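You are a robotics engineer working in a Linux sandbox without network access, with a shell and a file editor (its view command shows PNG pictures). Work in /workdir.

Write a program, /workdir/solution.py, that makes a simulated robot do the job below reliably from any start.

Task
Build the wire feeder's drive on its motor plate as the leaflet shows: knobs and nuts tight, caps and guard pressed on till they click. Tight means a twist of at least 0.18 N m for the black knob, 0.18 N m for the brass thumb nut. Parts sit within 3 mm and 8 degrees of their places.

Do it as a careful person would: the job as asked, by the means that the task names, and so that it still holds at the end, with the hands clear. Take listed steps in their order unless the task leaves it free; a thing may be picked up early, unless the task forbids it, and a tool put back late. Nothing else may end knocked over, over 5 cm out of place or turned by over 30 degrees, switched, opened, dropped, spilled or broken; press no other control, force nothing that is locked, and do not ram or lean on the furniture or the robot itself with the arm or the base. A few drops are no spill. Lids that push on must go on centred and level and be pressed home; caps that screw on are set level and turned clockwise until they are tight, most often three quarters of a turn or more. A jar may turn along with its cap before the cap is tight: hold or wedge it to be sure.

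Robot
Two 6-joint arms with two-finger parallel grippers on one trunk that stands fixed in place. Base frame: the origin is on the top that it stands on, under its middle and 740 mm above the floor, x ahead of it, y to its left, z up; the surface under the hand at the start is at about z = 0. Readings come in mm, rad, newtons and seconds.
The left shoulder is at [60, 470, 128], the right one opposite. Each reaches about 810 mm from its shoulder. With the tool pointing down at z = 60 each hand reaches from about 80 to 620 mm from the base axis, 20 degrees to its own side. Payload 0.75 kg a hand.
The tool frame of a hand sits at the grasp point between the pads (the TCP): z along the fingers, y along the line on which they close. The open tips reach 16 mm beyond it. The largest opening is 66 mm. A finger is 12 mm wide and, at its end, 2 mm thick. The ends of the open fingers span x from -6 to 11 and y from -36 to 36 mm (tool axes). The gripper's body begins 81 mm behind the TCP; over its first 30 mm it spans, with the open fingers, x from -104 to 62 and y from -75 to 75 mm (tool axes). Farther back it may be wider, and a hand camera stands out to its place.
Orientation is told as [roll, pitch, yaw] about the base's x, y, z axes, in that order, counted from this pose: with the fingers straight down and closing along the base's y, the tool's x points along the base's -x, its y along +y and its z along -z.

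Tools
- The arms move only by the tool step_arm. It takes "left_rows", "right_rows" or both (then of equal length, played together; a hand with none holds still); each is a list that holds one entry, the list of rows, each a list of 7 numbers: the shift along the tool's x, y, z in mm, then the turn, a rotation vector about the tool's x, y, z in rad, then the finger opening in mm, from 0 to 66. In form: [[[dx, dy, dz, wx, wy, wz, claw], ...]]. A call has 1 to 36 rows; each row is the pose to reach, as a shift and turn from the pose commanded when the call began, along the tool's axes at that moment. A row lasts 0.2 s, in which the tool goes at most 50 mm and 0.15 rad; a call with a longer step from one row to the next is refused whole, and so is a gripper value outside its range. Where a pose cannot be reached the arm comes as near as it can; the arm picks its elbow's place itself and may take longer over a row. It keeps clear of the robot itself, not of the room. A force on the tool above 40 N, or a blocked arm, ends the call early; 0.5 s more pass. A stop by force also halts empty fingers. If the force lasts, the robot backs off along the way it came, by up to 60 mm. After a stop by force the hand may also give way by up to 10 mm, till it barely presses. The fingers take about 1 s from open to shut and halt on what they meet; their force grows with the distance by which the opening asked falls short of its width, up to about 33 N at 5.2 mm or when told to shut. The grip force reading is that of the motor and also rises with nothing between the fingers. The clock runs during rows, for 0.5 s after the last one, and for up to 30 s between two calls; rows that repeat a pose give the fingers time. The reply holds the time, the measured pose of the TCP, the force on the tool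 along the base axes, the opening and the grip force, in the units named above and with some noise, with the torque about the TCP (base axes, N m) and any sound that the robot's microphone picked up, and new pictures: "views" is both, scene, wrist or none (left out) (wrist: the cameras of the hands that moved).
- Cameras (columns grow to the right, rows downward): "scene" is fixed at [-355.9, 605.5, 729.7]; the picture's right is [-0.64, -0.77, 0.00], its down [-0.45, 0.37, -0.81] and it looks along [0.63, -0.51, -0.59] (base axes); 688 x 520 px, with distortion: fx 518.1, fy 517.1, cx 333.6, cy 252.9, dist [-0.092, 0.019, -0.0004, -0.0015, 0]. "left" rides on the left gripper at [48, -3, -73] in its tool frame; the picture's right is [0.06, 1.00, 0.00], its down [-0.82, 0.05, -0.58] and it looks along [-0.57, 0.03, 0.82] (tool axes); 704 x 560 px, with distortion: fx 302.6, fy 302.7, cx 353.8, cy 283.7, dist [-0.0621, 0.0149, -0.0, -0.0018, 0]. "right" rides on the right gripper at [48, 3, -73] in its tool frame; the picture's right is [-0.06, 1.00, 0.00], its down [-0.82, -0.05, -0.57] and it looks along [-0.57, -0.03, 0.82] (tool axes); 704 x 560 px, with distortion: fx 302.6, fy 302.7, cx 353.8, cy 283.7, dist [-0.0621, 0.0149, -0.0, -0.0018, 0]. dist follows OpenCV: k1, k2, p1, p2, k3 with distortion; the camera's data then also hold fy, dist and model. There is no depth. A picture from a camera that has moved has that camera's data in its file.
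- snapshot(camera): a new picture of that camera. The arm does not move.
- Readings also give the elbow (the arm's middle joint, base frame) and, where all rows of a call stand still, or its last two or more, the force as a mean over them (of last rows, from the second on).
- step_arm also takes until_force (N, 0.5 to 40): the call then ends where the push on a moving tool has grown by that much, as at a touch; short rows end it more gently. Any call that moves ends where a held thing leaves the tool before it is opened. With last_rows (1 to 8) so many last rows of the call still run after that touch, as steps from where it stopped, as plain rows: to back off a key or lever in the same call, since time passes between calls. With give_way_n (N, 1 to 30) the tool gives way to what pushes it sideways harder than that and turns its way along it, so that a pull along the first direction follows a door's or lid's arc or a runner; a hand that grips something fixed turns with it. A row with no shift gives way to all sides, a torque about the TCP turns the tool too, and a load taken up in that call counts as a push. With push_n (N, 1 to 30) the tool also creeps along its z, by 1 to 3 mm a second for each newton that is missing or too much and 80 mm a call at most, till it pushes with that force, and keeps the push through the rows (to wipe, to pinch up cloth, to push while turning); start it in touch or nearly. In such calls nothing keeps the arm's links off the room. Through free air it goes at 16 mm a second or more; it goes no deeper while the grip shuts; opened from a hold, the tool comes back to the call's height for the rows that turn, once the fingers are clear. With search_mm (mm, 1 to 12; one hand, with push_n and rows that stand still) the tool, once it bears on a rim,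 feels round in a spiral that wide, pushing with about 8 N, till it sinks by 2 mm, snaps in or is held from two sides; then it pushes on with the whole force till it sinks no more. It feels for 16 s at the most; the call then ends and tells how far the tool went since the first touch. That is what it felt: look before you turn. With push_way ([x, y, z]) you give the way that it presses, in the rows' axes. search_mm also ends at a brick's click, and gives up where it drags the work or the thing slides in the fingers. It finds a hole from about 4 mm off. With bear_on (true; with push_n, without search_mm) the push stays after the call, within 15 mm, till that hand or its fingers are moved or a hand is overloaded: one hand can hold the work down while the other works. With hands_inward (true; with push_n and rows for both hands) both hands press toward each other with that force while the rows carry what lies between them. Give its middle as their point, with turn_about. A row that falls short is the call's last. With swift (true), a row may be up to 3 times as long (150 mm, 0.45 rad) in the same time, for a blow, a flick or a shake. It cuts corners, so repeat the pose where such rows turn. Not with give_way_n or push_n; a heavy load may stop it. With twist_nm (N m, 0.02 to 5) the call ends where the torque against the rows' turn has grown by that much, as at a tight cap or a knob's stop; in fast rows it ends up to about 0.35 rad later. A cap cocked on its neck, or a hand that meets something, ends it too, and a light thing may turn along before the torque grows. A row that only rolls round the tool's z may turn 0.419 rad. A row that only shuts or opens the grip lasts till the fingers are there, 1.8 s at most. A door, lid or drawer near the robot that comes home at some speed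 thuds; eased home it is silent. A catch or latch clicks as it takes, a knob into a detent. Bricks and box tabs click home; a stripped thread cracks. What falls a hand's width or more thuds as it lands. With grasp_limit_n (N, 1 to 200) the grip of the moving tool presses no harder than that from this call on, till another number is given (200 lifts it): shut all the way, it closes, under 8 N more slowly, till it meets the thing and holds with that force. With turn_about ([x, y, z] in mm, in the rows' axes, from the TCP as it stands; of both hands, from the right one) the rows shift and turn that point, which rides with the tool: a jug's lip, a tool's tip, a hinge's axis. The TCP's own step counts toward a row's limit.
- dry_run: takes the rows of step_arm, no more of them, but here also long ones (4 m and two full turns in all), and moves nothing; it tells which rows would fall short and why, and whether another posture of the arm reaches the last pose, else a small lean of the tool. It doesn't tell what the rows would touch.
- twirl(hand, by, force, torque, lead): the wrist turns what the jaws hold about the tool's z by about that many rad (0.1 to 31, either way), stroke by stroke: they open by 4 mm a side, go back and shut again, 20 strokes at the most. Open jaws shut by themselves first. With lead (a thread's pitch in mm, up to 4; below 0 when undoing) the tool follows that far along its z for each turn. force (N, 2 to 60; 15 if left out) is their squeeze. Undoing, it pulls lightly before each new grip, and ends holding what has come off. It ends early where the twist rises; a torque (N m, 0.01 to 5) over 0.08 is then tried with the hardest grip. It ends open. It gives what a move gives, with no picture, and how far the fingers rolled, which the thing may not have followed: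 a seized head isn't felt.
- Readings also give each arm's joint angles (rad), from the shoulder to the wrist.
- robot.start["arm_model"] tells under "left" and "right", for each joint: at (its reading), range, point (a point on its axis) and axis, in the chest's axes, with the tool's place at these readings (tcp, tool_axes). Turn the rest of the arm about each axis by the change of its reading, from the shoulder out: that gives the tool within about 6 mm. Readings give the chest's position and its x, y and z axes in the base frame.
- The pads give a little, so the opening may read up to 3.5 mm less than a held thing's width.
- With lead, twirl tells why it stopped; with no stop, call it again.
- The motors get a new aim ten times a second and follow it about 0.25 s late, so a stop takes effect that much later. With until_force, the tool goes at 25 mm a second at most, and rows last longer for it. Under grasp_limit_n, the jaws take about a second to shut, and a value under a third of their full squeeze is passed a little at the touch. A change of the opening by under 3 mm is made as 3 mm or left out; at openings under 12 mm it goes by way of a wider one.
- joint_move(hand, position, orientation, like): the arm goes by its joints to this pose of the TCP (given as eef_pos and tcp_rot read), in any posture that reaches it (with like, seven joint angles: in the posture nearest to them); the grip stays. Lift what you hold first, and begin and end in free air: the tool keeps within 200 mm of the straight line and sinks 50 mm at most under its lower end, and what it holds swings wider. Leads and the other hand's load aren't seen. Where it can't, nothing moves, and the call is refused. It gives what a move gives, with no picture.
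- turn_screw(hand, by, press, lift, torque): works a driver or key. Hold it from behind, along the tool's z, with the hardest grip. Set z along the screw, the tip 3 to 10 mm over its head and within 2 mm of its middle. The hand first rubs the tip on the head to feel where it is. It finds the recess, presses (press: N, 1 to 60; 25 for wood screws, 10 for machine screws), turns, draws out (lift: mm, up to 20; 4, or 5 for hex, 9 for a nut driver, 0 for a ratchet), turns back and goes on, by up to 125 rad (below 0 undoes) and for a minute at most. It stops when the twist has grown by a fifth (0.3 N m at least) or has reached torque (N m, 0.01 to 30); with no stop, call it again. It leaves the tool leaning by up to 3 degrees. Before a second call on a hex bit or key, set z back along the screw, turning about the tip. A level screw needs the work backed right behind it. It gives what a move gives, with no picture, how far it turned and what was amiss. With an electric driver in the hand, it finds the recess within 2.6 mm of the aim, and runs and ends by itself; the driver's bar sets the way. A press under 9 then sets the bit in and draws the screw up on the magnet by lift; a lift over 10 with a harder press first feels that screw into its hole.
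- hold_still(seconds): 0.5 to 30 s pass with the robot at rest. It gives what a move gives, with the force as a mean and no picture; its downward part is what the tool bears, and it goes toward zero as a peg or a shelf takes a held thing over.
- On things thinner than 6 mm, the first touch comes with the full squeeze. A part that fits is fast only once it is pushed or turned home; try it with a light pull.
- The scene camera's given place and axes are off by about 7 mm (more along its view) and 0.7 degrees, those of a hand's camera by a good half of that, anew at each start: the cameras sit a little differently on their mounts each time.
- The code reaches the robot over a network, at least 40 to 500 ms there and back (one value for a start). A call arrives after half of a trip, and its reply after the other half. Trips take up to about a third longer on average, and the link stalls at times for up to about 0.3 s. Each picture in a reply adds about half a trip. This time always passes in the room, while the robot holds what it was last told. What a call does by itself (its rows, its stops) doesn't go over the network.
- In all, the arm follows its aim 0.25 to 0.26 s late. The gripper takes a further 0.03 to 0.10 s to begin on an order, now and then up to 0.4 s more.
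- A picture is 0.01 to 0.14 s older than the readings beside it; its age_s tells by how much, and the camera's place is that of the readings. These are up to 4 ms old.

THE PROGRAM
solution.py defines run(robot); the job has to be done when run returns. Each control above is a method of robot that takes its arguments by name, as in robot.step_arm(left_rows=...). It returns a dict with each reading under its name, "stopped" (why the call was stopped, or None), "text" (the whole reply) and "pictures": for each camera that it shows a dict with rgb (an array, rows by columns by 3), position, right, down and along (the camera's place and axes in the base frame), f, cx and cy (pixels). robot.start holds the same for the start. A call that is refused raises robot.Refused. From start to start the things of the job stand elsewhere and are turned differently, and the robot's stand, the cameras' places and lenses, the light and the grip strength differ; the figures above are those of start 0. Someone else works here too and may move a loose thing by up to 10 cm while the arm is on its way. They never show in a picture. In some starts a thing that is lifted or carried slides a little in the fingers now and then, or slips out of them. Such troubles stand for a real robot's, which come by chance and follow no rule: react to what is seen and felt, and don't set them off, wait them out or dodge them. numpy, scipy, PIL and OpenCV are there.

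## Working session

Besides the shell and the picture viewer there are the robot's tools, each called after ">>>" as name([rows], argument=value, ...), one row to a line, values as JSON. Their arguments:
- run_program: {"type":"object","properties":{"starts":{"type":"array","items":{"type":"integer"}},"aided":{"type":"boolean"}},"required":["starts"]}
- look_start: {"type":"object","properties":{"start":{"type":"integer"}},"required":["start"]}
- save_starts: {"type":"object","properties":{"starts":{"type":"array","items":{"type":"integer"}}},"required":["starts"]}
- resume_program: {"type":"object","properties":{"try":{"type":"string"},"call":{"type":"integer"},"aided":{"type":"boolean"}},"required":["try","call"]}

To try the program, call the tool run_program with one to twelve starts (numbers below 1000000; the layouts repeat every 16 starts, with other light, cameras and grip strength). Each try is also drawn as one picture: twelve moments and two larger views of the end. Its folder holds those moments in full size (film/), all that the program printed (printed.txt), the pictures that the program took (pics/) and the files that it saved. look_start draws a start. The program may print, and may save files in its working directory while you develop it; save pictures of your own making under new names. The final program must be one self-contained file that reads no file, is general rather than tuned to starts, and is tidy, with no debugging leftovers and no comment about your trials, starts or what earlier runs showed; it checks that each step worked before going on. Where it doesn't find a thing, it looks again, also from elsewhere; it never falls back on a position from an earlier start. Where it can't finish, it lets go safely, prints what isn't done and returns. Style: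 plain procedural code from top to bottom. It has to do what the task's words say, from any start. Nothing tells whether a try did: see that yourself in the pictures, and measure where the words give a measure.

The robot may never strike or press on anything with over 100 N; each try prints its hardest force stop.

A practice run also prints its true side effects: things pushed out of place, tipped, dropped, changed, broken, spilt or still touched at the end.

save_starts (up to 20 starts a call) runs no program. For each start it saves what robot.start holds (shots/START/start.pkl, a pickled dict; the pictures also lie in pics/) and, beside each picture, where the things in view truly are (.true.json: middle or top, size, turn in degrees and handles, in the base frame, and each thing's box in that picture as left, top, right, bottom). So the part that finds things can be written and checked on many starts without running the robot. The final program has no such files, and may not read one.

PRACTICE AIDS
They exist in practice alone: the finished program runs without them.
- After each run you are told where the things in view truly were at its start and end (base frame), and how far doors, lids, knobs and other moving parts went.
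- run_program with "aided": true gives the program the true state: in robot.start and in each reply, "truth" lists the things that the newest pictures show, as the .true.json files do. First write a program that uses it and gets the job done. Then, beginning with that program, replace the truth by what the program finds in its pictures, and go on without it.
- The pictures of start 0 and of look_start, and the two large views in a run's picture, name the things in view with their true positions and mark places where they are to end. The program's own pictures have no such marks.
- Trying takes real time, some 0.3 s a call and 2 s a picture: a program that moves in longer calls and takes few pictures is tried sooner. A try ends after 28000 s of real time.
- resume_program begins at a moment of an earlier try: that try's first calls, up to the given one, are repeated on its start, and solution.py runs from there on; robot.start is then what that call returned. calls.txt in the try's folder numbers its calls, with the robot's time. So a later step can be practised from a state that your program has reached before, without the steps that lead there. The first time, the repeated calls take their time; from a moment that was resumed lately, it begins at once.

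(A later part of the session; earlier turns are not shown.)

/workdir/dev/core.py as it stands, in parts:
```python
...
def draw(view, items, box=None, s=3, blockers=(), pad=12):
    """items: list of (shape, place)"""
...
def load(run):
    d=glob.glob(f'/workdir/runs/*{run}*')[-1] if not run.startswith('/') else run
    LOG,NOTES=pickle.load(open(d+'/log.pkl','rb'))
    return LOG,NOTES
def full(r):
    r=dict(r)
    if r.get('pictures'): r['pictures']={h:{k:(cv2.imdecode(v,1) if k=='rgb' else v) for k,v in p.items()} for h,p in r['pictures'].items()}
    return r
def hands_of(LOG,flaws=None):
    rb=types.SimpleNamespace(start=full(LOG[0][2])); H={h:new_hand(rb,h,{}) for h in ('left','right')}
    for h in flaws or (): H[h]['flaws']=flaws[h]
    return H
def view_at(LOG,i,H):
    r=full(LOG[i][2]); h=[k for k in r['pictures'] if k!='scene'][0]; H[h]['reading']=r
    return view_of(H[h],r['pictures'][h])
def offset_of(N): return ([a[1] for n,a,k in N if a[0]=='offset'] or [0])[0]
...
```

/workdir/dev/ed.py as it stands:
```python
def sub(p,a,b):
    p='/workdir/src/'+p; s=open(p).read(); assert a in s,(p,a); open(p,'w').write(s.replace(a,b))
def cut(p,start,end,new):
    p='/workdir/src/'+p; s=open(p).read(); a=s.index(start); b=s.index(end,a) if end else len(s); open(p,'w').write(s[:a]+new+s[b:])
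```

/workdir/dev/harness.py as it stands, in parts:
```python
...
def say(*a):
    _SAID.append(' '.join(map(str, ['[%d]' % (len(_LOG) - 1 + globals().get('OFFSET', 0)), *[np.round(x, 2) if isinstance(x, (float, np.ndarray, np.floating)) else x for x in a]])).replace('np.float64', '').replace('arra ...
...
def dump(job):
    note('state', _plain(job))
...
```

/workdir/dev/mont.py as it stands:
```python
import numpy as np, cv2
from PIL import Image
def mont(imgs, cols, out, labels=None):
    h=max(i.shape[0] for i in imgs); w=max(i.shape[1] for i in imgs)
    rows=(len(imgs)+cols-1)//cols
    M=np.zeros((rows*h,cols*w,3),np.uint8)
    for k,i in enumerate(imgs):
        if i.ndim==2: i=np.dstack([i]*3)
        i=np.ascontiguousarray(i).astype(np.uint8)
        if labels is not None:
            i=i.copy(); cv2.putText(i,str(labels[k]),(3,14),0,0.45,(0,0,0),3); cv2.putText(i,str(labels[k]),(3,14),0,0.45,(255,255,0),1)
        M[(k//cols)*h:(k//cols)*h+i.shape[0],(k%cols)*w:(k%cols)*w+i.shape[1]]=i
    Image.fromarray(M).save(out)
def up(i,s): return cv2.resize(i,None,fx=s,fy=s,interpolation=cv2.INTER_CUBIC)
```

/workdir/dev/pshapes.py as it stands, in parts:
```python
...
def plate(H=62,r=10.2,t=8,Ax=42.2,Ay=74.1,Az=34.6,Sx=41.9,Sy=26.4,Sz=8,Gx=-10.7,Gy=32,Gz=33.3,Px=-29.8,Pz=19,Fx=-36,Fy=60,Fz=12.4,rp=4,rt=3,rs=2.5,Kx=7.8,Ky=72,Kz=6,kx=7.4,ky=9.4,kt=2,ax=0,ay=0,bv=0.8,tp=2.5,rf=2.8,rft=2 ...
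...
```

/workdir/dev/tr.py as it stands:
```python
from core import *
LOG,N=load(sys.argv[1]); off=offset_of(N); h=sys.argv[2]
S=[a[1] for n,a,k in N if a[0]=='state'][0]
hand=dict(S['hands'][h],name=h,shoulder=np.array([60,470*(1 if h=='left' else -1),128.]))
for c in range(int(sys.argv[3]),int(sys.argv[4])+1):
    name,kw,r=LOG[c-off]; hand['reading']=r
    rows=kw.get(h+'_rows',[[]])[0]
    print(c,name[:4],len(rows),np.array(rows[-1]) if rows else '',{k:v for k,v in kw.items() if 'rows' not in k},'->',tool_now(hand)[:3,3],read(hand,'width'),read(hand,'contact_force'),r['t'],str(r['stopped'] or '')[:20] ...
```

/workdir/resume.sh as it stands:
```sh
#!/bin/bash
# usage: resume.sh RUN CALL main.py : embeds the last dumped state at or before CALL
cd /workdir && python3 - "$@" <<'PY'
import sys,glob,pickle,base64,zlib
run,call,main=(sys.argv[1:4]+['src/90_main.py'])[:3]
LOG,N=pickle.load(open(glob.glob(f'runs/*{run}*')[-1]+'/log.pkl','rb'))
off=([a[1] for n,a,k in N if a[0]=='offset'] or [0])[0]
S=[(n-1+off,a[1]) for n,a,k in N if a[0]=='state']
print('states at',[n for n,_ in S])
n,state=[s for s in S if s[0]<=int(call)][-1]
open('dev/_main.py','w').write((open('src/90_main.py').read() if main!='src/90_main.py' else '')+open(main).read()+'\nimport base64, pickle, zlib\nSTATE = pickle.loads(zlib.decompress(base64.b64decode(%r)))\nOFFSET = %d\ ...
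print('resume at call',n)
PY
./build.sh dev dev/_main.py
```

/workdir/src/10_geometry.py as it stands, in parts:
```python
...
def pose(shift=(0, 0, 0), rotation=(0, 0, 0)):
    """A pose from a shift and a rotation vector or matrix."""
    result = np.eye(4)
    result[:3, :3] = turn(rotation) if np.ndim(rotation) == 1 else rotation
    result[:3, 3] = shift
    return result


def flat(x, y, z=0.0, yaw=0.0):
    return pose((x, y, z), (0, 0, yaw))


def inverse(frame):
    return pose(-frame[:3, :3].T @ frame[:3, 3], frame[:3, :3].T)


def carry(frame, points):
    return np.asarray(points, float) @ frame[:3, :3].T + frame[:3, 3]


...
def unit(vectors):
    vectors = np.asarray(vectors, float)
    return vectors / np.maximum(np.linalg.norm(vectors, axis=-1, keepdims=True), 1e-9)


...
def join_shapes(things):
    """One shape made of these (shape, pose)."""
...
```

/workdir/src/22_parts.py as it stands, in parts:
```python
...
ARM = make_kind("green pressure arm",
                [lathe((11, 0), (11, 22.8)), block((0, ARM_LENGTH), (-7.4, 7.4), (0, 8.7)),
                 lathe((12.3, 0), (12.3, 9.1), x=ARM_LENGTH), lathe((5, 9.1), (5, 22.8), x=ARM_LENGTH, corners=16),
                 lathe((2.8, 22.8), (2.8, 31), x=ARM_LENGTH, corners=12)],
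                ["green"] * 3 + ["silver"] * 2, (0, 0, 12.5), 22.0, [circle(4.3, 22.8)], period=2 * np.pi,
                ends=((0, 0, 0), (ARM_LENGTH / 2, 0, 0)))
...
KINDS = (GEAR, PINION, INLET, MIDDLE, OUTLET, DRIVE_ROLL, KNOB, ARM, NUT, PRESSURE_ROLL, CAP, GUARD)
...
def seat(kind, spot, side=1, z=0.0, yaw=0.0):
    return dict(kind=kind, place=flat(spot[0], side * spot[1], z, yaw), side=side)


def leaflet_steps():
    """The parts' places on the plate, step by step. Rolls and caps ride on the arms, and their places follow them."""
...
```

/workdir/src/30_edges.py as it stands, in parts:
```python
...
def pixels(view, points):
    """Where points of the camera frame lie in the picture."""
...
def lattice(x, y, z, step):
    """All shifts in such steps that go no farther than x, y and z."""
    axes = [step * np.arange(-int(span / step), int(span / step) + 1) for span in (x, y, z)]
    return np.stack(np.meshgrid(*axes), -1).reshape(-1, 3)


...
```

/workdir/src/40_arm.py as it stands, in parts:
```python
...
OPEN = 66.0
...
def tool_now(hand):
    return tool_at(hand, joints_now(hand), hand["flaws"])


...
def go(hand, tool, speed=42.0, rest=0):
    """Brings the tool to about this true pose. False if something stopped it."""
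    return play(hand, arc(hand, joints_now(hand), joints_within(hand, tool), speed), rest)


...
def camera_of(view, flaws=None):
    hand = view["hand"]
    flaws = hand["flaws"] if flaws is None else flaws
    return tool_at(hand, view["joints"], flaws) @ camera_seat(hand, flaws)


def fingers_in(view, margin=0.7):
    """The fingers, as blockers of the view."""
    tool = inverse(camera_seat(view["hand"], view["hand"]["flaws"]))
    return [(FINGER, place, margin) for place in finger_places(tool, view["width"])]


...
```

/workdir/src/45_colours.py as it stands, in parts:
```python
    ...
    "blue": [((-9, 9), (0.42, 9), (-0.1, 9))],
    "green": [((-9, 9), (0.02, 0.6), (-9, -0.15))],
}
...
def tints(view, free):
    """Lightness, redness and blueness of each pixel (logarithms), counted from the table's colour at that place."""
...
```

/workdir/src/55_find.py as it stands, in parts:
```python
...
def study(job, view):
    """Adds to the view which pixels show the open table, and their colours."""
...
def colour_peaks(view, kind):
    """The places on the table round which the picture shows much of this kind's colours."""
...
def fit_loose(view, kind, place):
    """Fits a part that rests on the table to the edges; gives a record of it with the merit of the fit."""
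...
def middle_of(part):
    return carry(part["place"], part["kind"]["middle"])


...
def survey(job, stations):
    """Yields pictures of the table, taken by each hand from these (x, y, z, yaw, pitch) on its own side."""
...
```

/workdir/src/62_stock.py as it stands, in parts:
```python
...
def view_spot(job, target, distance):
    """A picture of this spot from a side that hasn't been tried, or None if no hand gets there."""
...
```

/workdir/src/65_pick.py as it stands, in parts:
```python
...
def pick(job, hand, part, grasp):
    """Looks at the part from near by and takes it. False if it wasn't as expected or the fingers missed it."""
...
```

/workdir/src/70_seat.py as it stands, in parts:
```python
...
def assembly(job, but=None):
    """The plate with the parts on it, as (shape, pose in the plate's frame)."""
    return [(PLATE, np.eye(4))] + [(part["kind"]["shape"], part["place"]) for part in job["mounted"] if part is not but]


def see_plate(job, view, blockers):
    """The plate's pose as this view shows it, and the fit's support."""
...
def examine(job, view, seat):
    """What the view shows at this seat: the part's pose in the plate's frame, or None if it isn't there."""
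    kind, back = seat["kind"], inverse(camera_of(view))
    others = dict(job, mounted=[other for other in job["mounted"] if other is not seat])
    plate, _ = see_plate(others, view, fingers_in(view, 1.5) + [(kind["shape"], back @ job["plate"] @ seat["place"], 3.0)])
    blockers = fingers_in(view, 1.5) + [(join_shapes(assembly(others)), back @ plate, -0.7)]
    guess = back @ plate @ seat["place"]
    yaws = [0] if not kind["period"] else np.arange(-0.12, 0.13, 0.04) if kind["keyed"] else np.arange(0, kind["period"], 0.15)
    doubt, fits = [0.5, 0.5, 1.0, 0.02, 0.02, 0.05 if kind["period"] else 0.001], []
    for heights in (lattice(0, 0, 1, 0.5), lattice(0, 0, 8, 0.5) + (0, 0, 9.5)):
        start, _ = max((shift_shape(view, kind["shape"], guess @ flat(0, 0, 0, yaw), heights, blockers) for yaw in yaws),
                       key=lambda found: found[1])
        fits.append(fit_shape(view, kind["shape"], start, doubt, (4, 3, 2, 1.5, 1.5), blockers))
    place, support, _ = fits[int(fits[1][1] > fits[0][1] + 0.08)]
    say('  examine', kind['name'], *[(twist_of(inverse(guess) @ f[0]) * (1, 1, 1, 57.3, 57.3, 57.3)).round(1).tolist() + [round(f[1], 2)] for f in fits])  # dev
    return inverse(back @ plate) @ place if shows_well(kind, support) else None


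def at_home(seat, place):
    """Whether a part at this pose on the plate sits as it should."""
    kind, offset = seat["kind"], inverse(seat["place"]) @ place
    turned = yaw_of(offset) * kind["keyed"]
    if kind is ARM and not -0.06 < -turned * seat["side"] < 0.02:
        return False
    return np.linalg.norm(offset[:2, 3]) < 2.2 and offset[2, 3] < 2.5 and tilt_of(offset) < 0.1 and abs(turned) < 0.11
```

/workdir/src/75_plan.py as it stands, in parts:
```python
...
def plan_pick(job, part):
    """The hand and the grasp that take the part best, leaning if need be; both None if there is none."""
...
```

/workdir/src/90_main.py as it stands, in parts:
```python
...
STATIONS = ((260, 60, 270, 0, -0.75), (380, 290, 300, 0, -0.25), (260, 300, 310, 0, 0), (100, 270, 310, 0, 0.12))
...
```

View /workdir/pics/t.png

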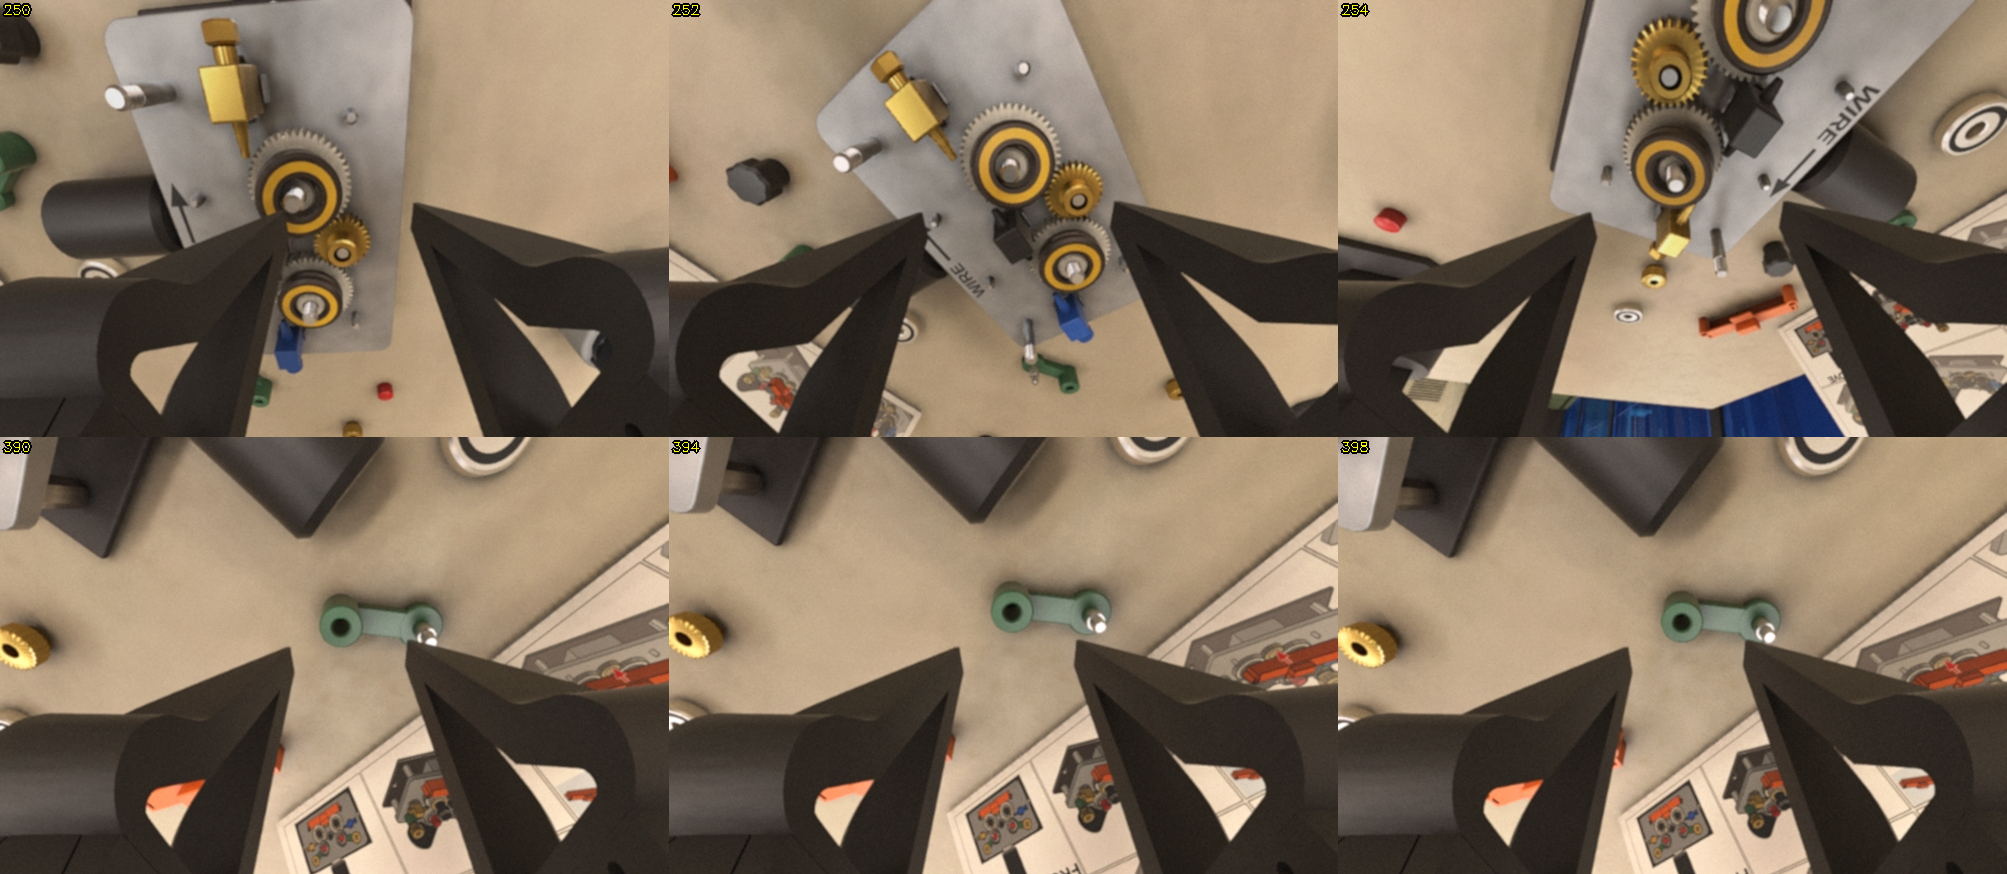

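```bash
cd /workdir/dev && cat >> core.py <<'E'
def job_at(LOG,N,call):
    off=offset_of(N); S=[a[1] for n,a,k in N if a[0]=='state' and n-1+off<=call]; st=S[-1]
    by={k['name']:k for k in KINDS}
    H=hands_of(LOG,{h:st['hands'][h]['flaws'] for h in st['hands']})
    for h in H: H[h]['mount']=st['hands'][h]['mount']; H[h]['reading']=full(LOG[call-off][2])
    part=lambda p: dict(p,kind=by[p['kind']])
    return dict(hands=H,last_seen={},sightings=[],viewpoints=[],plate=st['plate'],leaflet=st['leaflet'],loose=[part(p) for p in st['loose']],mounted=[part(p) for p in st['mounted']])
def jv(LOG,N,call):
    job=job_at(LOG,N,call); return job,view_at(LOG,call-offset_of(N),job['hands'])
E
cat > t1.py <<'E'
from core import *
LOG,N=load('023_start9'); ims=[]
for c in (250,252,254):
    job,v=jv(LOG,N,c); seat=sum(leaflet_steps(),[])[7]
    p=examine(job,v,seat)
    back=inverse(camera_of(v)); plate,_=see_plate(job,v,fingers_in(v,1.5))
    bl=fingers_in(v,1.5)+[(join_shapes(assembly(job)),back@plate,-0.7)]
    ims.append(draw(v,[(seat['kind']['shape'],back@plate@seat['place'])],s=560,blockers=bl,pad=25))
for c in (390,394,398):
    job,v=jv(LOG,N,c); study(job,v)
    part=[p for p in job['loose'] if p['kind'] is ARM and p['place'][1,3]<0][0]
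    f=fit_loose(v,ARM,part['place']); print({k:f[k] for k in ('merit','colour','support','shown')}, colour_peaks(v,ARM))
    t=tints(v,v['free']); u=pixels(v,carry(inverse(v['camera'])@f['place'],[[0,8,22.8],[22,0,8.7],[45,8,9],[11,0,12]])).astype(int)
    print([ (round(l,2),round(b-r,2),round(b+r,2)) for l,r,b in t[u[:,1],u[:,0]].tolist()])
    ims.append(up(np.uint8(255*np.dstack([v['shares']['silver'],v['shares']['green'],v['shares']['dark']]))[100:300,300:500],2.8))
mont(ims,3,'/workdir/pics/t.png')
E
python3 t1.py
```

```text
  plate [ 0.2  -0.07 -0.39 -0.09  0.48 -0.05] 0.58
  examine yellow drive roll [0.5, -0.6, -1.7, 0.4, 0.8, -0.0, np.float64(0.3)] [0.3, -0.1, 5.5, 0.6, 0.1, 0.0, np.float64(0.31)]
  plate [ 0.18 -0.07 -0.39 -0.08  0.45 -0.06] 0.57
  plate [ 0.66  0.4  -0.32 -0.12  0.25 -0.11] 0.58
  examine yellow drive roll [0.3, 0.2, -1.2, -0.6, 0.2, -0.0, np.float64(0.31)] [0.3, -0.1, 0.4, -0.3, 0.3, -0.0, np.float64(0.29)]
  plate [ 0.64  0.41 -0.33 -0.13  0.2  -0.12] 0.56
  plate [ 0.65 -1.04  0.56  0.08  0.53 -0.33] 0.6
  examine yellow drive roll [0.6, 0.2, 2.3, -1.1, 0.1, 0.0, np.float64(0.35)] [-0.9, -0.7, 3.5, 0.6, -0.2, 0.0, np.float64(0.44)]
  plate [ 0.63 -1.04  0.57  0.08  0.52 -0.34] 0.57
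{'merit': np.float64(0.4463337334735768), 'colour': np.float64(0.41734581739004983), 'support': np.float64(0.6694577850685274), 'shown': np.float64(0.8968481375358166)} [[ 452. -148.    0.]]
[(-0.31, 0.28, -0.33), (-0.14, 0.27, -0.13), (-0.4, 0.27, -0.21), (-0.4, 0.26, -0.25)]
{'merit': np.float64(0.46645502198500893), 'colour': np.float64(0.46116940403406953), 'support': np.float64(0.6114613369939627), 'shown': np.float64(0.9913294797687862)} [[ 452. -144.    0.]]
[(-0.33, 0.29, -0.35), (-0.15, 0.28, -0.14), (-0.44, 0.28, -0.25), (-0.35, 0.28, -0.27)]
{'merit': np.float64(0.44698827175284817), 'colour': np.float64(0.4227154687398676), 'support': np.float64(0.6574211374032248), 'shown': np.float64(0.9382022471910112)} [[ 452. -148.    0.]]
[(-0.3, 0.28, -0.33), (-0.12, 0.27, -0.12), (-0.42, 0.28, -0.24), (-0.38, 0.27, -0.28)]
```

View /workdir/pics/t.png

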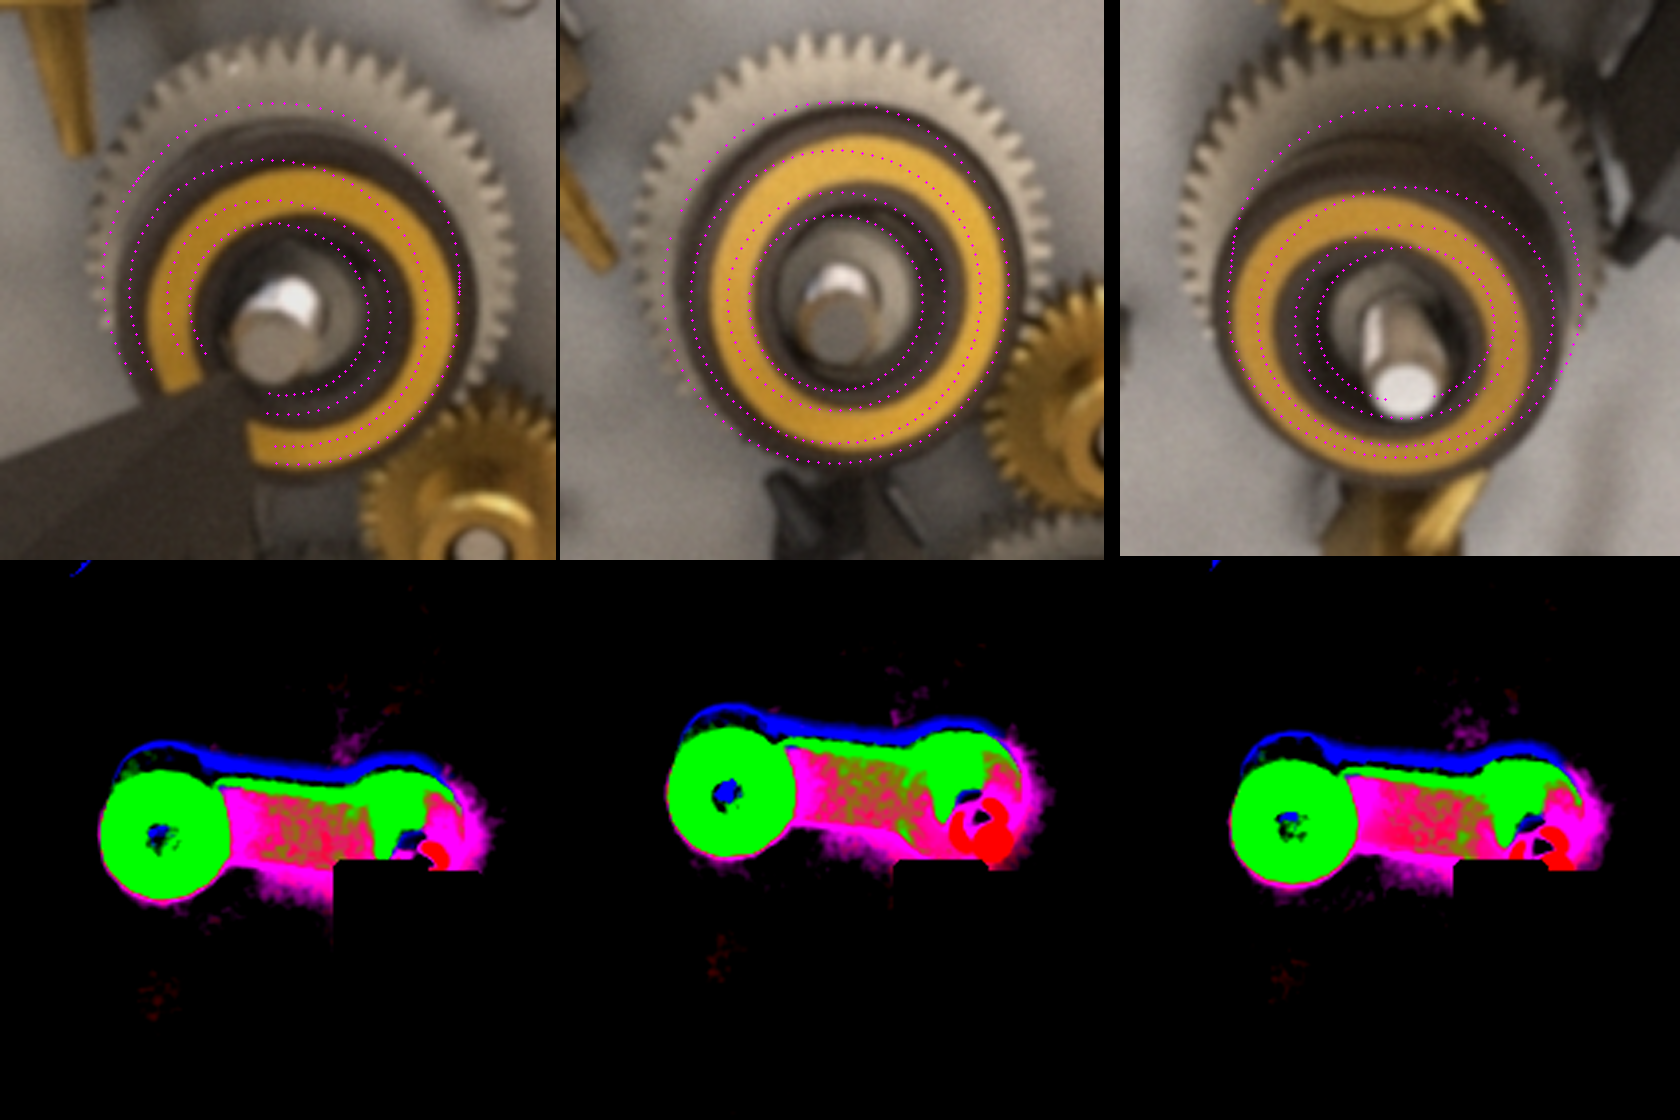

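```bash
cd /workdir/dev && python3 - <<'E'
from ed import *
sub('70_seat.py','for heights in (lattice(0, 0, 1, 0.5), lattice(0, 0, 8, 0.5) + (0, 0, 9.5)):','for shifts in (lattice(2.1, 2.1, 0.7, 0.7), lattice(1, 1, 8, 1.0) + (0, 0, 10)):')
sub('70_seat.py','guess @ flat(0, 0, 0, yaw), heights, blockers)','guess @ flat(0, 0, 0, yaw), shifts, blockers)')
sub('70_seat.py','np.linalg.norm(offset[:2, 3]) < 2.2 and','np.linalg.norm(offset[:2, 3]) < 2.6 and')
sub('45_colours.py','"green": [((-9, 9), (0.02, 0.6), (-9, -0.15))],','"green": [((-9, 9), (0.02, 0.6), (-9, -0.15)), ((-9, 9), (0.17, 0.6), (-9, -0.08)), ((-9, -0.6), (-0.15, 0.6), (-9, -0.08))],')
E
python3 t1.py; cat det.py | head -40
cat > drop.py <<'E'
def build(job):
    rng = np.random.default_rng(1)
    order = sorted(job['loose'], key=lambda p: -p['place'][1, 3])
    for first in order:
        near = [p for p in job['loose'] if p['kind'] is first['kind'] and not p.get('done')]
        if not near: continue
        part = min(near, key=lambda p: np.linalg.norm(middle_of(p) - middle_of(first)))
        if np.linalg.norm(middle_of(part) - middle_of(first)) > 12: continue
        hand, grasp = plan_pick(job, part)
        if not hand or not pick(job, hand, part, grasp): continue
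        here = tool_now(hand)
        way = unit((np.array([300, 330 * hand['side'], 0]) - here[:3, 3]) * (1, 1, 0))
        height = rng.uniform(70, 120)
        go(hand, pose(-way * 60 + (0, 0, height)) @ here)
        local = tool_now(hand)[:3, :3].T @ way
        rows = [[*(local * 40 * k), 0, 0, 0, 0.0 if k < 3 else 66.0] for k in range(1, 5)]
        hand['reading'] = hand['robot'].step_arm(**{hand['name'] + '_rows': [[list(map(float, r)) for r in rows]]})
        hand['held'] = None; hand['claw'] = OPEN
        say('dropped', first['kind']['name'], height, here[:3, 3], way)
        view = view_spot(job, here[:3, 3] * (1, 1, 0) + 40 * way, 200.0)
    views = list(survey(job, STATIONS))
    dump(job)
    return []
E
cd .. && ./resume.sh 022 67 dev/drop.py
```

```text
  plate [ 0.2  -0.07 -0.39 -0.09  0.48 -0.05] 0.58
  examine yellow drive roll [-2.4, 1.3, 0.5, 0.6, -0.9, 0.0, np.float64(0.43)] [-1.8, 1.2, 1.9, -0.2, -1.5, -0.0, np.float64(0.43)]
  plate [ 0.18 -0.07 -0.39 -0.08  0.45 -0.06] 0.57
  plate [ 0.66  0.4  -0.32 -0.12  0.25 -0.11] 0.58
  examine yellow drive roll [-2.1, 0.8, 2.3, 1.7, -1.5, 0.0, np.float64(0.53)] [-1.8, 0.9, 2.4, 0.8, -1.5, -0.0, np.float64(0.53)]
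  plate [ 0.64  0.41 -0.33 -0.13  0.2  -0.12] 0.56
  plate [ 0.65 -1.04  0.56  0.08  0.53 -0.33] 0.6
  examine yellow drive roll [-0.9, -2.2, 1.2, 0.9, -0.4, 0.0, np.float64(0.44)] [-1.1, -1.0, 2.9, 0.4, 0.5, 0.0, np.float64(0.46)]
  plate [ 0.63 -1.04  0.57  0.08  0.52 -0.34] 0.57
{'merit': np.float64(0.7251596613773954), 'colour': np.float64(0.6780629132836034), 'support': np.float64(0.6694577850685274), 'shown': np.float64(0.8968481375358166)} [[ 456. -140.    0.]]
[(-0.31, 0.28, -0.33), (-0.14, 0.27, -0.13), (-0.4, 0.27, -0.21), (-0.4, 0.26, -0.25)]
{'merit': np.float64(0.7106593206811271), 'colour': np.float64(0.70260651068798), 'support': np.float64(0.6114613369939627), 'shown': np.float64(0.9913294797687862)} [[ 456. -140.    0.]]
[(-0.33, 0.29, -0.35), (-0.15, 0.28, -0.14), (-0.44, 0.28, -0.25), (-0.35, 0.28, -0.27)]
{'merit': np.float64(0.7223325508456231), 'colour': np.float64(0.6831077281276031), 'support': np.float64(0.6574211374032248), 'shown': np.float64(0.9382022471910112)} [[ 456. -140.    0.]]
[(-0.3, 0.28, -0.33), (-0.12, 0.27, -0.12), (-0.42, 0.28, -0.24), (-0.38, 0.27, -0.28)]
from data import *
def views_of(run):
    LOG,N=load(run); jb=N[-1][1]; H=hands_of(LOG,jb[2]); job=dict(hands=H,plate=jb[1],mounted=[],leaflet=None,loose=[]); V=[]
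    for n,a,k in N:
        if a[0]=='survey':
            for h in H.values(): h['reading']=LOG[n-1][2]
            v=view_at(LOG,n-1,H); v['limbs']=limbs(job,v['hand']); V.append(v)
    job['leaflet']=spot_leaflet(V)
    return job,V
if __name__=='__main__':
  for r in RUNS[int(sys.argv[1])::2]:
    T=survey(r)[3]; t0=time.time(); job,V=views_of(r); t1=time.time()
    for v in V: take_stock(job,v)
    out=[]
    for p in job['loose']:
        m=middle_of(p); t=min(T,key=lambda t:np.hypot(*(m[:2]-t['centre'][:2]))); d=np.hypot(*(m[:2]-t['centre'][:2]))
        if not (d<15 and t['name']==p['kind']['name']): out.append((p['kind']['name'],t['name'] if d<15 else '?',m[:2].round().tolist(),round(p['merit'],2),round(p['clarity'],2)))
    print(r,round(t1-t0),round(time.time()-t1),twist_of(job['leaflet'])*DEG,[sum(p['kind'] is k for p in job['loose']) for k in KINDS]); print('   ',str(out).replace('np.float64',''))
states at [67, 87, 104, 123, 143, 162, 192, 212, 228, 265, 311, 331, 347, 405, 465, 481, 498, 518, 535, 555]
resume at call 67
```

```bash
cd /workdir/dev && cat > tru.py <<'E'
from core import *
LOG,N=load(sys.argv[1]); off=offset_of(N)
for c in map(int,sys.argv[3].split(',')):
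    print(c,[(t['centre'],t['yaw'],t['tilt']) for t in LOG[c-off][2].get('truth',[]) if sys.argv[2] in t['name']])
E
python3 tru.py 023_start9 'drive' 245,246,247,250,252,254,258,268,271,370; python3 tru.py 023_start9 'gear' 250,370; python3 tru.py 023_start3 arm 312,313,314,316,320; python3 tr.py 023_start3 right 313 314 | cut -c1-200 | tail; sed -n '313,314p' ../runs/023_start3/calls.txt; sed -n '312p' ../runs/023_start3/calls.txt
```

```text
245 [([257.0, -68.0, 66.0], 156.0, 0), ([256.0, -133.0, 73.0], -24.0, 1)]
246 [([257.0, -68.0, 66.0], 156.0, 0), ([255.0, -132.0, 66.0], -27.0, 0)]
247 [([257.0, -68.0, 66.0], 156.0, 0), ([255.0, -133.0, 66.0], -27.0, 0)]
250 [([257.0, -68.0, 66.0], 156.0, 0), ([255.0, -132.0, 71.0], -41.0, 14)]
252 [([257.0, -68.0, 66.0], 156.0, 0), ([255.0, -132.0, 71.0], -41.0, 14)]
254 [([257.0, -68.0, 66.0], 156.0, 0), ([255.0, -132.0, 71.0], -41.0, 14)]
258 [([257.0, -68.0, 66.0], 156.0, 0), ([255.0, -132.0, 71.0], -41.0, 14)]
268 [([257.0, -68.0, 66.0], 156.0, 0), ([257.0, -132.0, 66.0], -37.0, 0)]
271 [([257.0, -68.0, 66.0], 156.0, 0), ([257.0, -132.0, 66.0], -37.0, 0)]
370 [([257.0, -68.0, 66.0], 155.0, 0), ([257.0, -132.0, 66.0], -37.0, 0)]
250 [([256.0, -132.0, 61.0], 2.0, 0), ([257.0, -68.0, 61.0], 61.0, 0)]
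370 [([257.0, -132.0, 61.0], 3.0, 0), ([257.0, -68.0, 61.0], 61.0, 0)]
312 [([251.0, 2.0, 66.0], -108.0, 0), ([228.0, -430.0, 16.0], -135.0, 0)]
313 [([251.0, 2.0, 66.0], -108.0, 0), ([228.0, -430.0, 16.0], -135.0, 0)]
314 [([251.0, 2.0, 66.0], -108.0, 0), ([260.0, -317.0, 15.0], 52.0, 89)]
316 [([251.0, 2.0, 66.0], -108.0, 0), ([259.0, -317.0, 12.0], 58.0, 90)]
320 [([251.0, 2.0, 66.0], -108.0, 0), ([259.0, -317.0, 12.0], 58.0, 90)]
313 step 1 [0. 0. 0. 0. 0. 0. 0.] {'grasp_limit_n': 200} -> [ 241.81 -409.52   26.67] 20.8 [-0.4, 0.5, 2.9] 922.9  
314 step 32 [-285.88   54.11 -115.5    -0.01   -0.05    2.04    0.  ] {} -> [ 286.69 -241.84  145.75] 0.0 [-2.0, -2.0, -1.3] 928.9 stopped in row 20 (r 
313 922.9 s step_arm
314 928.9 s step_arm
312 920.9 s step_arm
```

>>> resume_program(try="022_start4", call=67, aided=true)

```text
start 4: the program ran to its end; ended at 720 s after 209 calls; force stops 2, the hardest at 40 N; side effects: none; picture: runs/024_start4/film.png
truly, at the start (base frame, mm): brass pinion middle [231.0, 380.0, 10.0], turned 95.0 degrees; blue inlet guide middle [56.0, 162.0, 14.0], turned -178.0 degrees; black middle guide middle [459.0, -104.0, 14.0], turned 153.0 degrees; brass outlet guide middle [454.0, 77.0, 14.0], turned 132.0 degrees; white gear middle [520.0, 352.0, 11.0], turned -119.0 degrees; yellow drive roll middle [465.0, 219.0, 6.0], turned -139.0 degrees; green pressure arm middle [293.0, 279.0, 16.0], turned 145.0 degrees; silver pressure roll middle [385.0, 366.0, 6.0], turned 96.0 degrees; white gear middle [57.0, -105.0, 11.0], turned -113.0 degrees; yellow drive roll middle [505.0, -295.0, 6.0], turned 105.0 degrees; green pressure arm middle [150.0, -275.0, 16.0], turned 42.0 degrees; silver pressure roll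 middle [443.0, -399.0, 6.0], turned -22.0 degrees; black knob middle [288.0, 193.0, 14.0], turned 70.0 degrees; red cap middle [227.0, 156.0, 7.0], turned -112.0 degrees; brass thumb nut middle [105.0, 216.0, 9.0], turned -82.0 degrees; black knob middle [487.0, -222.0, 14.0], turned -39.0 degrees
truly, at the end (base frame, mm): brass pinion middle [229.0, 384.0, 14.0], turned 61.0 degrees; blue inlet guide middle [65.0, 83.0, 7.0], turned 148.0 degrees; black middle guide middle [365.0, -192.0, 14.0], turned 154.0 degrees; brass outlet guide middle [398.0, 139.0, 14.0], turned 131.0 degrees; white gear middle [492.0, 351.0, 11.0], turned -123.0 degrees; yellow drive roll middle [451.0, 223.0, 6.0], turned -138.0 degrees; green pressure arm middle [291.0, 300.0, 16.0], turned 162.0 degrees; silver pressure roll middle [371.0, 356.0, 6.0], turned 97.0 degrees; white gear middle [84.0, -140.0, 11.0], turned -114.0 degrees; yellow drive roll middle [506.0, -295.0, 6.0], turned 105.0 degrees; green pressure arm middle [182.0, -302.0, 16.0], turned -76.0 degrees; silver pressure roll middle [432.0, -389.0, 6.0], turned -24.0 degrees; black knob middle [248.0, 199.0, 13.0], turned -100.0 degrees; red cap middle [235.0, 173.0, 7.0], turned -110.0 degrees; brass thumb nut middle [131.0, 229.0, 9.0], turned -85.0 degrees; black knob middle [476.0, -100.0, 13.0], turned -1.0 degrees
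The drive is built.
cpu 35 | [86] TEXT ['heard: thud']; [107] TEXT ['heard: thud']; [129] TEXT ['heard: thud']; [139] TEXT ['heard: thud']; [150] TEXT ['heard: thud']; [161] TEXT ['heard: thud']; [219] TEXT ['heard: thud', 'stops so far: 2, the hardest at ; [245] TEXT ['heard: thud', 'stops so far: 2, the hardest at
```

```bash
cd /workdir/dev && python3 tr.py 023_start9 right 244 250 | cut -c1-200; python3 tr.py 022 right 549 555 | cut -c1-200;  python3 tr.py 022 left 514 518 | cut -c1-200; python3 tr.py 023_start3 right 300 307 | cut -c1-200; python3 - <<'E'
from core import *
LOG,N=load('024')
print([(t['name'],t['centre'],t['tilt']) for t in LOG[-1][2]['truth']])
E
grep -E "dropped|STOPPED" ../runs/024*/said.txt | cut -c1-170
```

```text
244 step 1 [0. 0. 0. 0. 0. 0. 0.] {'views': 'wrist'} -> [ 256.6  -130.2   111.68] 36.1 [-0.6, 0.1, 0.3] 614.8  
245 step 15 [-1.75  1.31 37.33 -0.   -0.   -0.    0.  ] {'until_force': 7.0} -> [ 255.81 -130.52   84.85] 36.1 [0.0, -0.2, -1.2] 618.2 stopped in row 11 (r 
246 step 3 [0. 0. 0. 0. 0. 0. 0.] {'push_n': 10.0, 'search_mm': 3.0} -> [ 254.7  -130.42   77.04] 36.1 [12.5, 7.4, 7.7] 636.2  
247 step 1 [0. 0. 0. 0. 0. 0. 0.] {'views': 'wrist'} -> [ 254.7  -130.44   77.03] 36.1 [12.3, 8.2, 8.4] 637.0  
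248 step 1 [ 0.   0.   0.   0.   0.   0.  44.4] {} -> [ 250.63 -131.73   75.03] 45.1 [7.9, 3.6, 7.9] 638.5  
249 step 6 [ -1.66  -2.48 -53.62   0.02  -0.03   0.    44.4 ] {} -> [ 233.78 -128.52  113.9 ] 44.1 [0.3, 0.4, -2.2] 640.3  
250 step 1 [ 0.   0.   0.   0.   0.   0.  44.4] {'views': 'wrist'} -> [ 233.89 -128.41  114.21] 44.1 [-0.4, 0.0, -2.0] 641.1  
549 step 13 [ 0.39  1.14 30.51 -0.   -0.   -0.    0.  ] {'until_force': 7.0} -> [225.53   1.16  97.62] 12.8 [-0.3, 0.0, -2.1] 1535.7 stopped in row 9 (ri 
550 step 3 [0. 0. 0. 0. 0. 0. 0.] {'push_n': 10.0, 'search_mm': 3.0} -> [225.26   0.62  93.13] 12.8 [5.1, 14.6, 8.6] 1553.9  
551 step 1 [0. 0. 0. 0. 0. 0. 0.] {'views': 'wrist'} -> [225.26   0.62  93.23] 12.8 [3.7, 14.3, 6.5] 1554.9  
552 step 8 [0. 0. 0. 0. 0. 0. 0.] {'push_n': 24.0} -> [225.23   0.83  91.93] 12.8 [0.0, 1.5, 25.3] 1557.8  snap
553 step 1 [ 0.   0.   0.   0.   0.   0.  31.9] {} -> [232.89  -0.28  90.31] 31.3 [2.9, 3.9, 23.0] 1559.2  
554 step 6 [ -3.19  -3.35 -60.01   0.01  -0.04   0.01  31.9 ] {} -> [226.46  -7.2  110.99] 31.9 [-0.4, 0.4, -1.7] 1561.2  
555 step 1 [ 0.   0.   0.   0.   0.   0.  31.9] {'views': 'wrist'} -> [226.27  -7.2  111.79] 31.9 [0.8, 0.7, -1.8] 1562.2  
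514 step 1 [0. 0. 0. 0. 0. 0. 0.] {'views': 'wrist'} -> [293.22  29.7   94.97] 16.7 [0.6, 0.3, 1.7] 1447.0  
515 step 8 [0. 0. 0. 0. 0. 0. 0.] {'push_n': 24.0} -> [294.15  29.4   91.28] 16.9 [-5.4, 10.3, 21.7] 1449.9  snap
516 step 1 [ 0.  0.  0.  0.  0.  0. 25.] {} -> [293.85  29.2   91.2 ] 24.8 [0.4, -0.4, 0.2] 1452.3  
517 step 6 [ -2.34   0.46 -59.68   0.02  -0.03  -0.    25.  ] {} -> [294.62  29.22 115.19] 24.8 [-0.3, -0.2, -1.7] 1454.2  
518 step 1 [ 0.  0.  0.  0.  0.  0. 25.] {'views': 'wrist'} -> [294.43  29.12 116.  ] 24.8 [0.1, -0.5, -0.9] 1455.2  
300 step 7 [-0.4  -0.14 -2.31 -0.01 -0.01  0.    0.  ] {} -> [255.42  27.44 121.38] 20.8 [-1.1, -2.9, -0.7] 873.4  
301 step 18 [-0.24  1.43 46.69  0.   -0.   -0.01  0.  ] {'until_force': 7.0} -> [254.9   27.49 109.48] 20.8 [-1.0, -2.7, -1.9] 875.6 stopped in row 6 (ri 
302 step 3 [0. 0. 0. 0. 0. 0. 0.] {'push_n': 10.0, 'search_mm': 3.0} -> [254.65  26.35  78.44] 20.6 [7.5, 13.3, 4.3] 895.6  
303 step 1 [0. 0. 0. 0. 0. 0. 0.] {'views': 'wrist'} -> [254.65  26.35  78.44] 20.6 [5.4, 10.8, 2.0] 896.6  
304 step 3 [0.   0.   0.   0.   0.   0.03 0.  ] {} -> [254.64  26.25  78.44] 20.6 [5.4, 9.3, 2.7] 899.7  
305 step 1 [ 0.  0.  0.  0.  0.  0. 40.] {} -> [247.68  24.4   76.51] 39.4 [-0.9, 0.0, 0.7] 901.2  
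306 step 6 [ -4.07  -0.46 -57.9   -0.02  -0.03   0.01  40.  ] {} -> [247.33  24.7  114.21] 39.4 [-1.2, 0.6, -1.3] 903.3  
307 step 1 [ 0.  0.  0.  0.  0.  0. 40.] {'views': 'wrist'} -> [247.44  24.89 114.8 ] 39.4 [0.9, -1.1, -1.2] 904.4  
[('brass pinion', [229.0, 384.0, 14.0], 90), ('blue inlet guide', [65.0, 83.0, 7.0], 90), ('black middle guide', [365.0, -192.0, 14.0], 0), ('brass outlet guide', [398.0, 139.0, 14.0], 0), ('white gear', [492.0, 351.0, 11.0], 0), ('yellow drive roll', [451.0, 223.0, 6.0], 0), ('green pressure arm', [291.0, 300.0, 16.0], 0), ('silver pressure roll', [371.0, 356.0, 6.0], 0), ('white gear', [84.0, -140.0, 11.0], 0), ('yellow drive roll', [506.0, -295.0, 6.0], 0), ('green pressure arm', [182.0, -302.0, 16.0], 0), ('silver pressure roll', [432.0, -389.0, 6.0], 0), ('black knob', [248.0, 199.0, 13.0], 90), ('red cap', [235.0, 173.0, 7.0], 0), ('brass thumb nut', [131.0, 229.0, 9.0], 0), ('black knob', [476.0, -100.0, 13.0], 90)]
[76] dropped brass pinion 95.59 [232.32 379.6   27.7 ] [ 0.81 -0.59 -0.  ]
[86] dropped silver pressure roll 117.52 [386.52 362.71  17.91] [-0.94 -0.35 -0.  ]
[97] dropped white gear 77.21 [521.39 350.56  28.84] [-1.   -0.09 -0.  ]
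[107] dropped green pressure arm 117.43 [313.53 264.42  27.47] [-0.2   0.98 -0.  ]
[118] dropped yellow drive roll 85.59 [464.94 215.78  17.48] [-0.82  0.57 -0.  ]
[129] dropped brass thumb nut 91.17 [104.6  215.24  26.62] [ 0.86  0.51 -0.  ]
[139] dropped black knob 111.39 [288.41 191.19  33.94] [ 0.08  1.   -0.  ]
[150] dropped blue inlet guide 90.46 [ 53.58 162.71  29.06] [ 0.83  0.56 -0.  ]
[161] dropped red cap 97.48 [227.54 154.    19.71] [ 0.38  0.92 -0.  ]
[174] STOPPED step_arm stopped in row 5 (left hand): the force on the tool passed its limit at 40 N (the readings are from after the stop)
[175] dropped brass outlet guide 71.38 [457.41  70.92  26.18] [-0.52  0.85 -0.  ]
[186] dropped white gear 107.68 [  57.46 -104.63   28.36] [ 0.73 -0.68 -0.  ]
[196] STOPPED step_arm stopped in row 4 (right hand): the force on the tool passed its limit at 40 N (the readings are from after the stop)
[196] dropped black middle guide 96.91 [ 459.01 -107.47   32.25] [-0.58 -0.81 -0.  ]
[209] dropped black knob 86.49 [ 485.06 -225.09   34.16] [-0.87 -0.49 -0.  ]
[219] dropped green pressure arm 109.42 [ 129.69 -288.65   27.29] [ 0.97 -0.24 -0.  ]
[229] dropped orange gear guard 85.16 [ 390.79 -288.64   41.43] [-0.91 -0.41 -0.  ]
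[235] STOPPED step_arm stopped in row 4 (right hand): touch
[245] dropped silver pressure roll 92.67 [ 438.48 -401.25   19.22] [-0.89  0.46 -0.  ]
[255] dropped red cap 76.7 [ 270.08 -437.67   20.15] [ 0.27  0.96 -0.  ]
```

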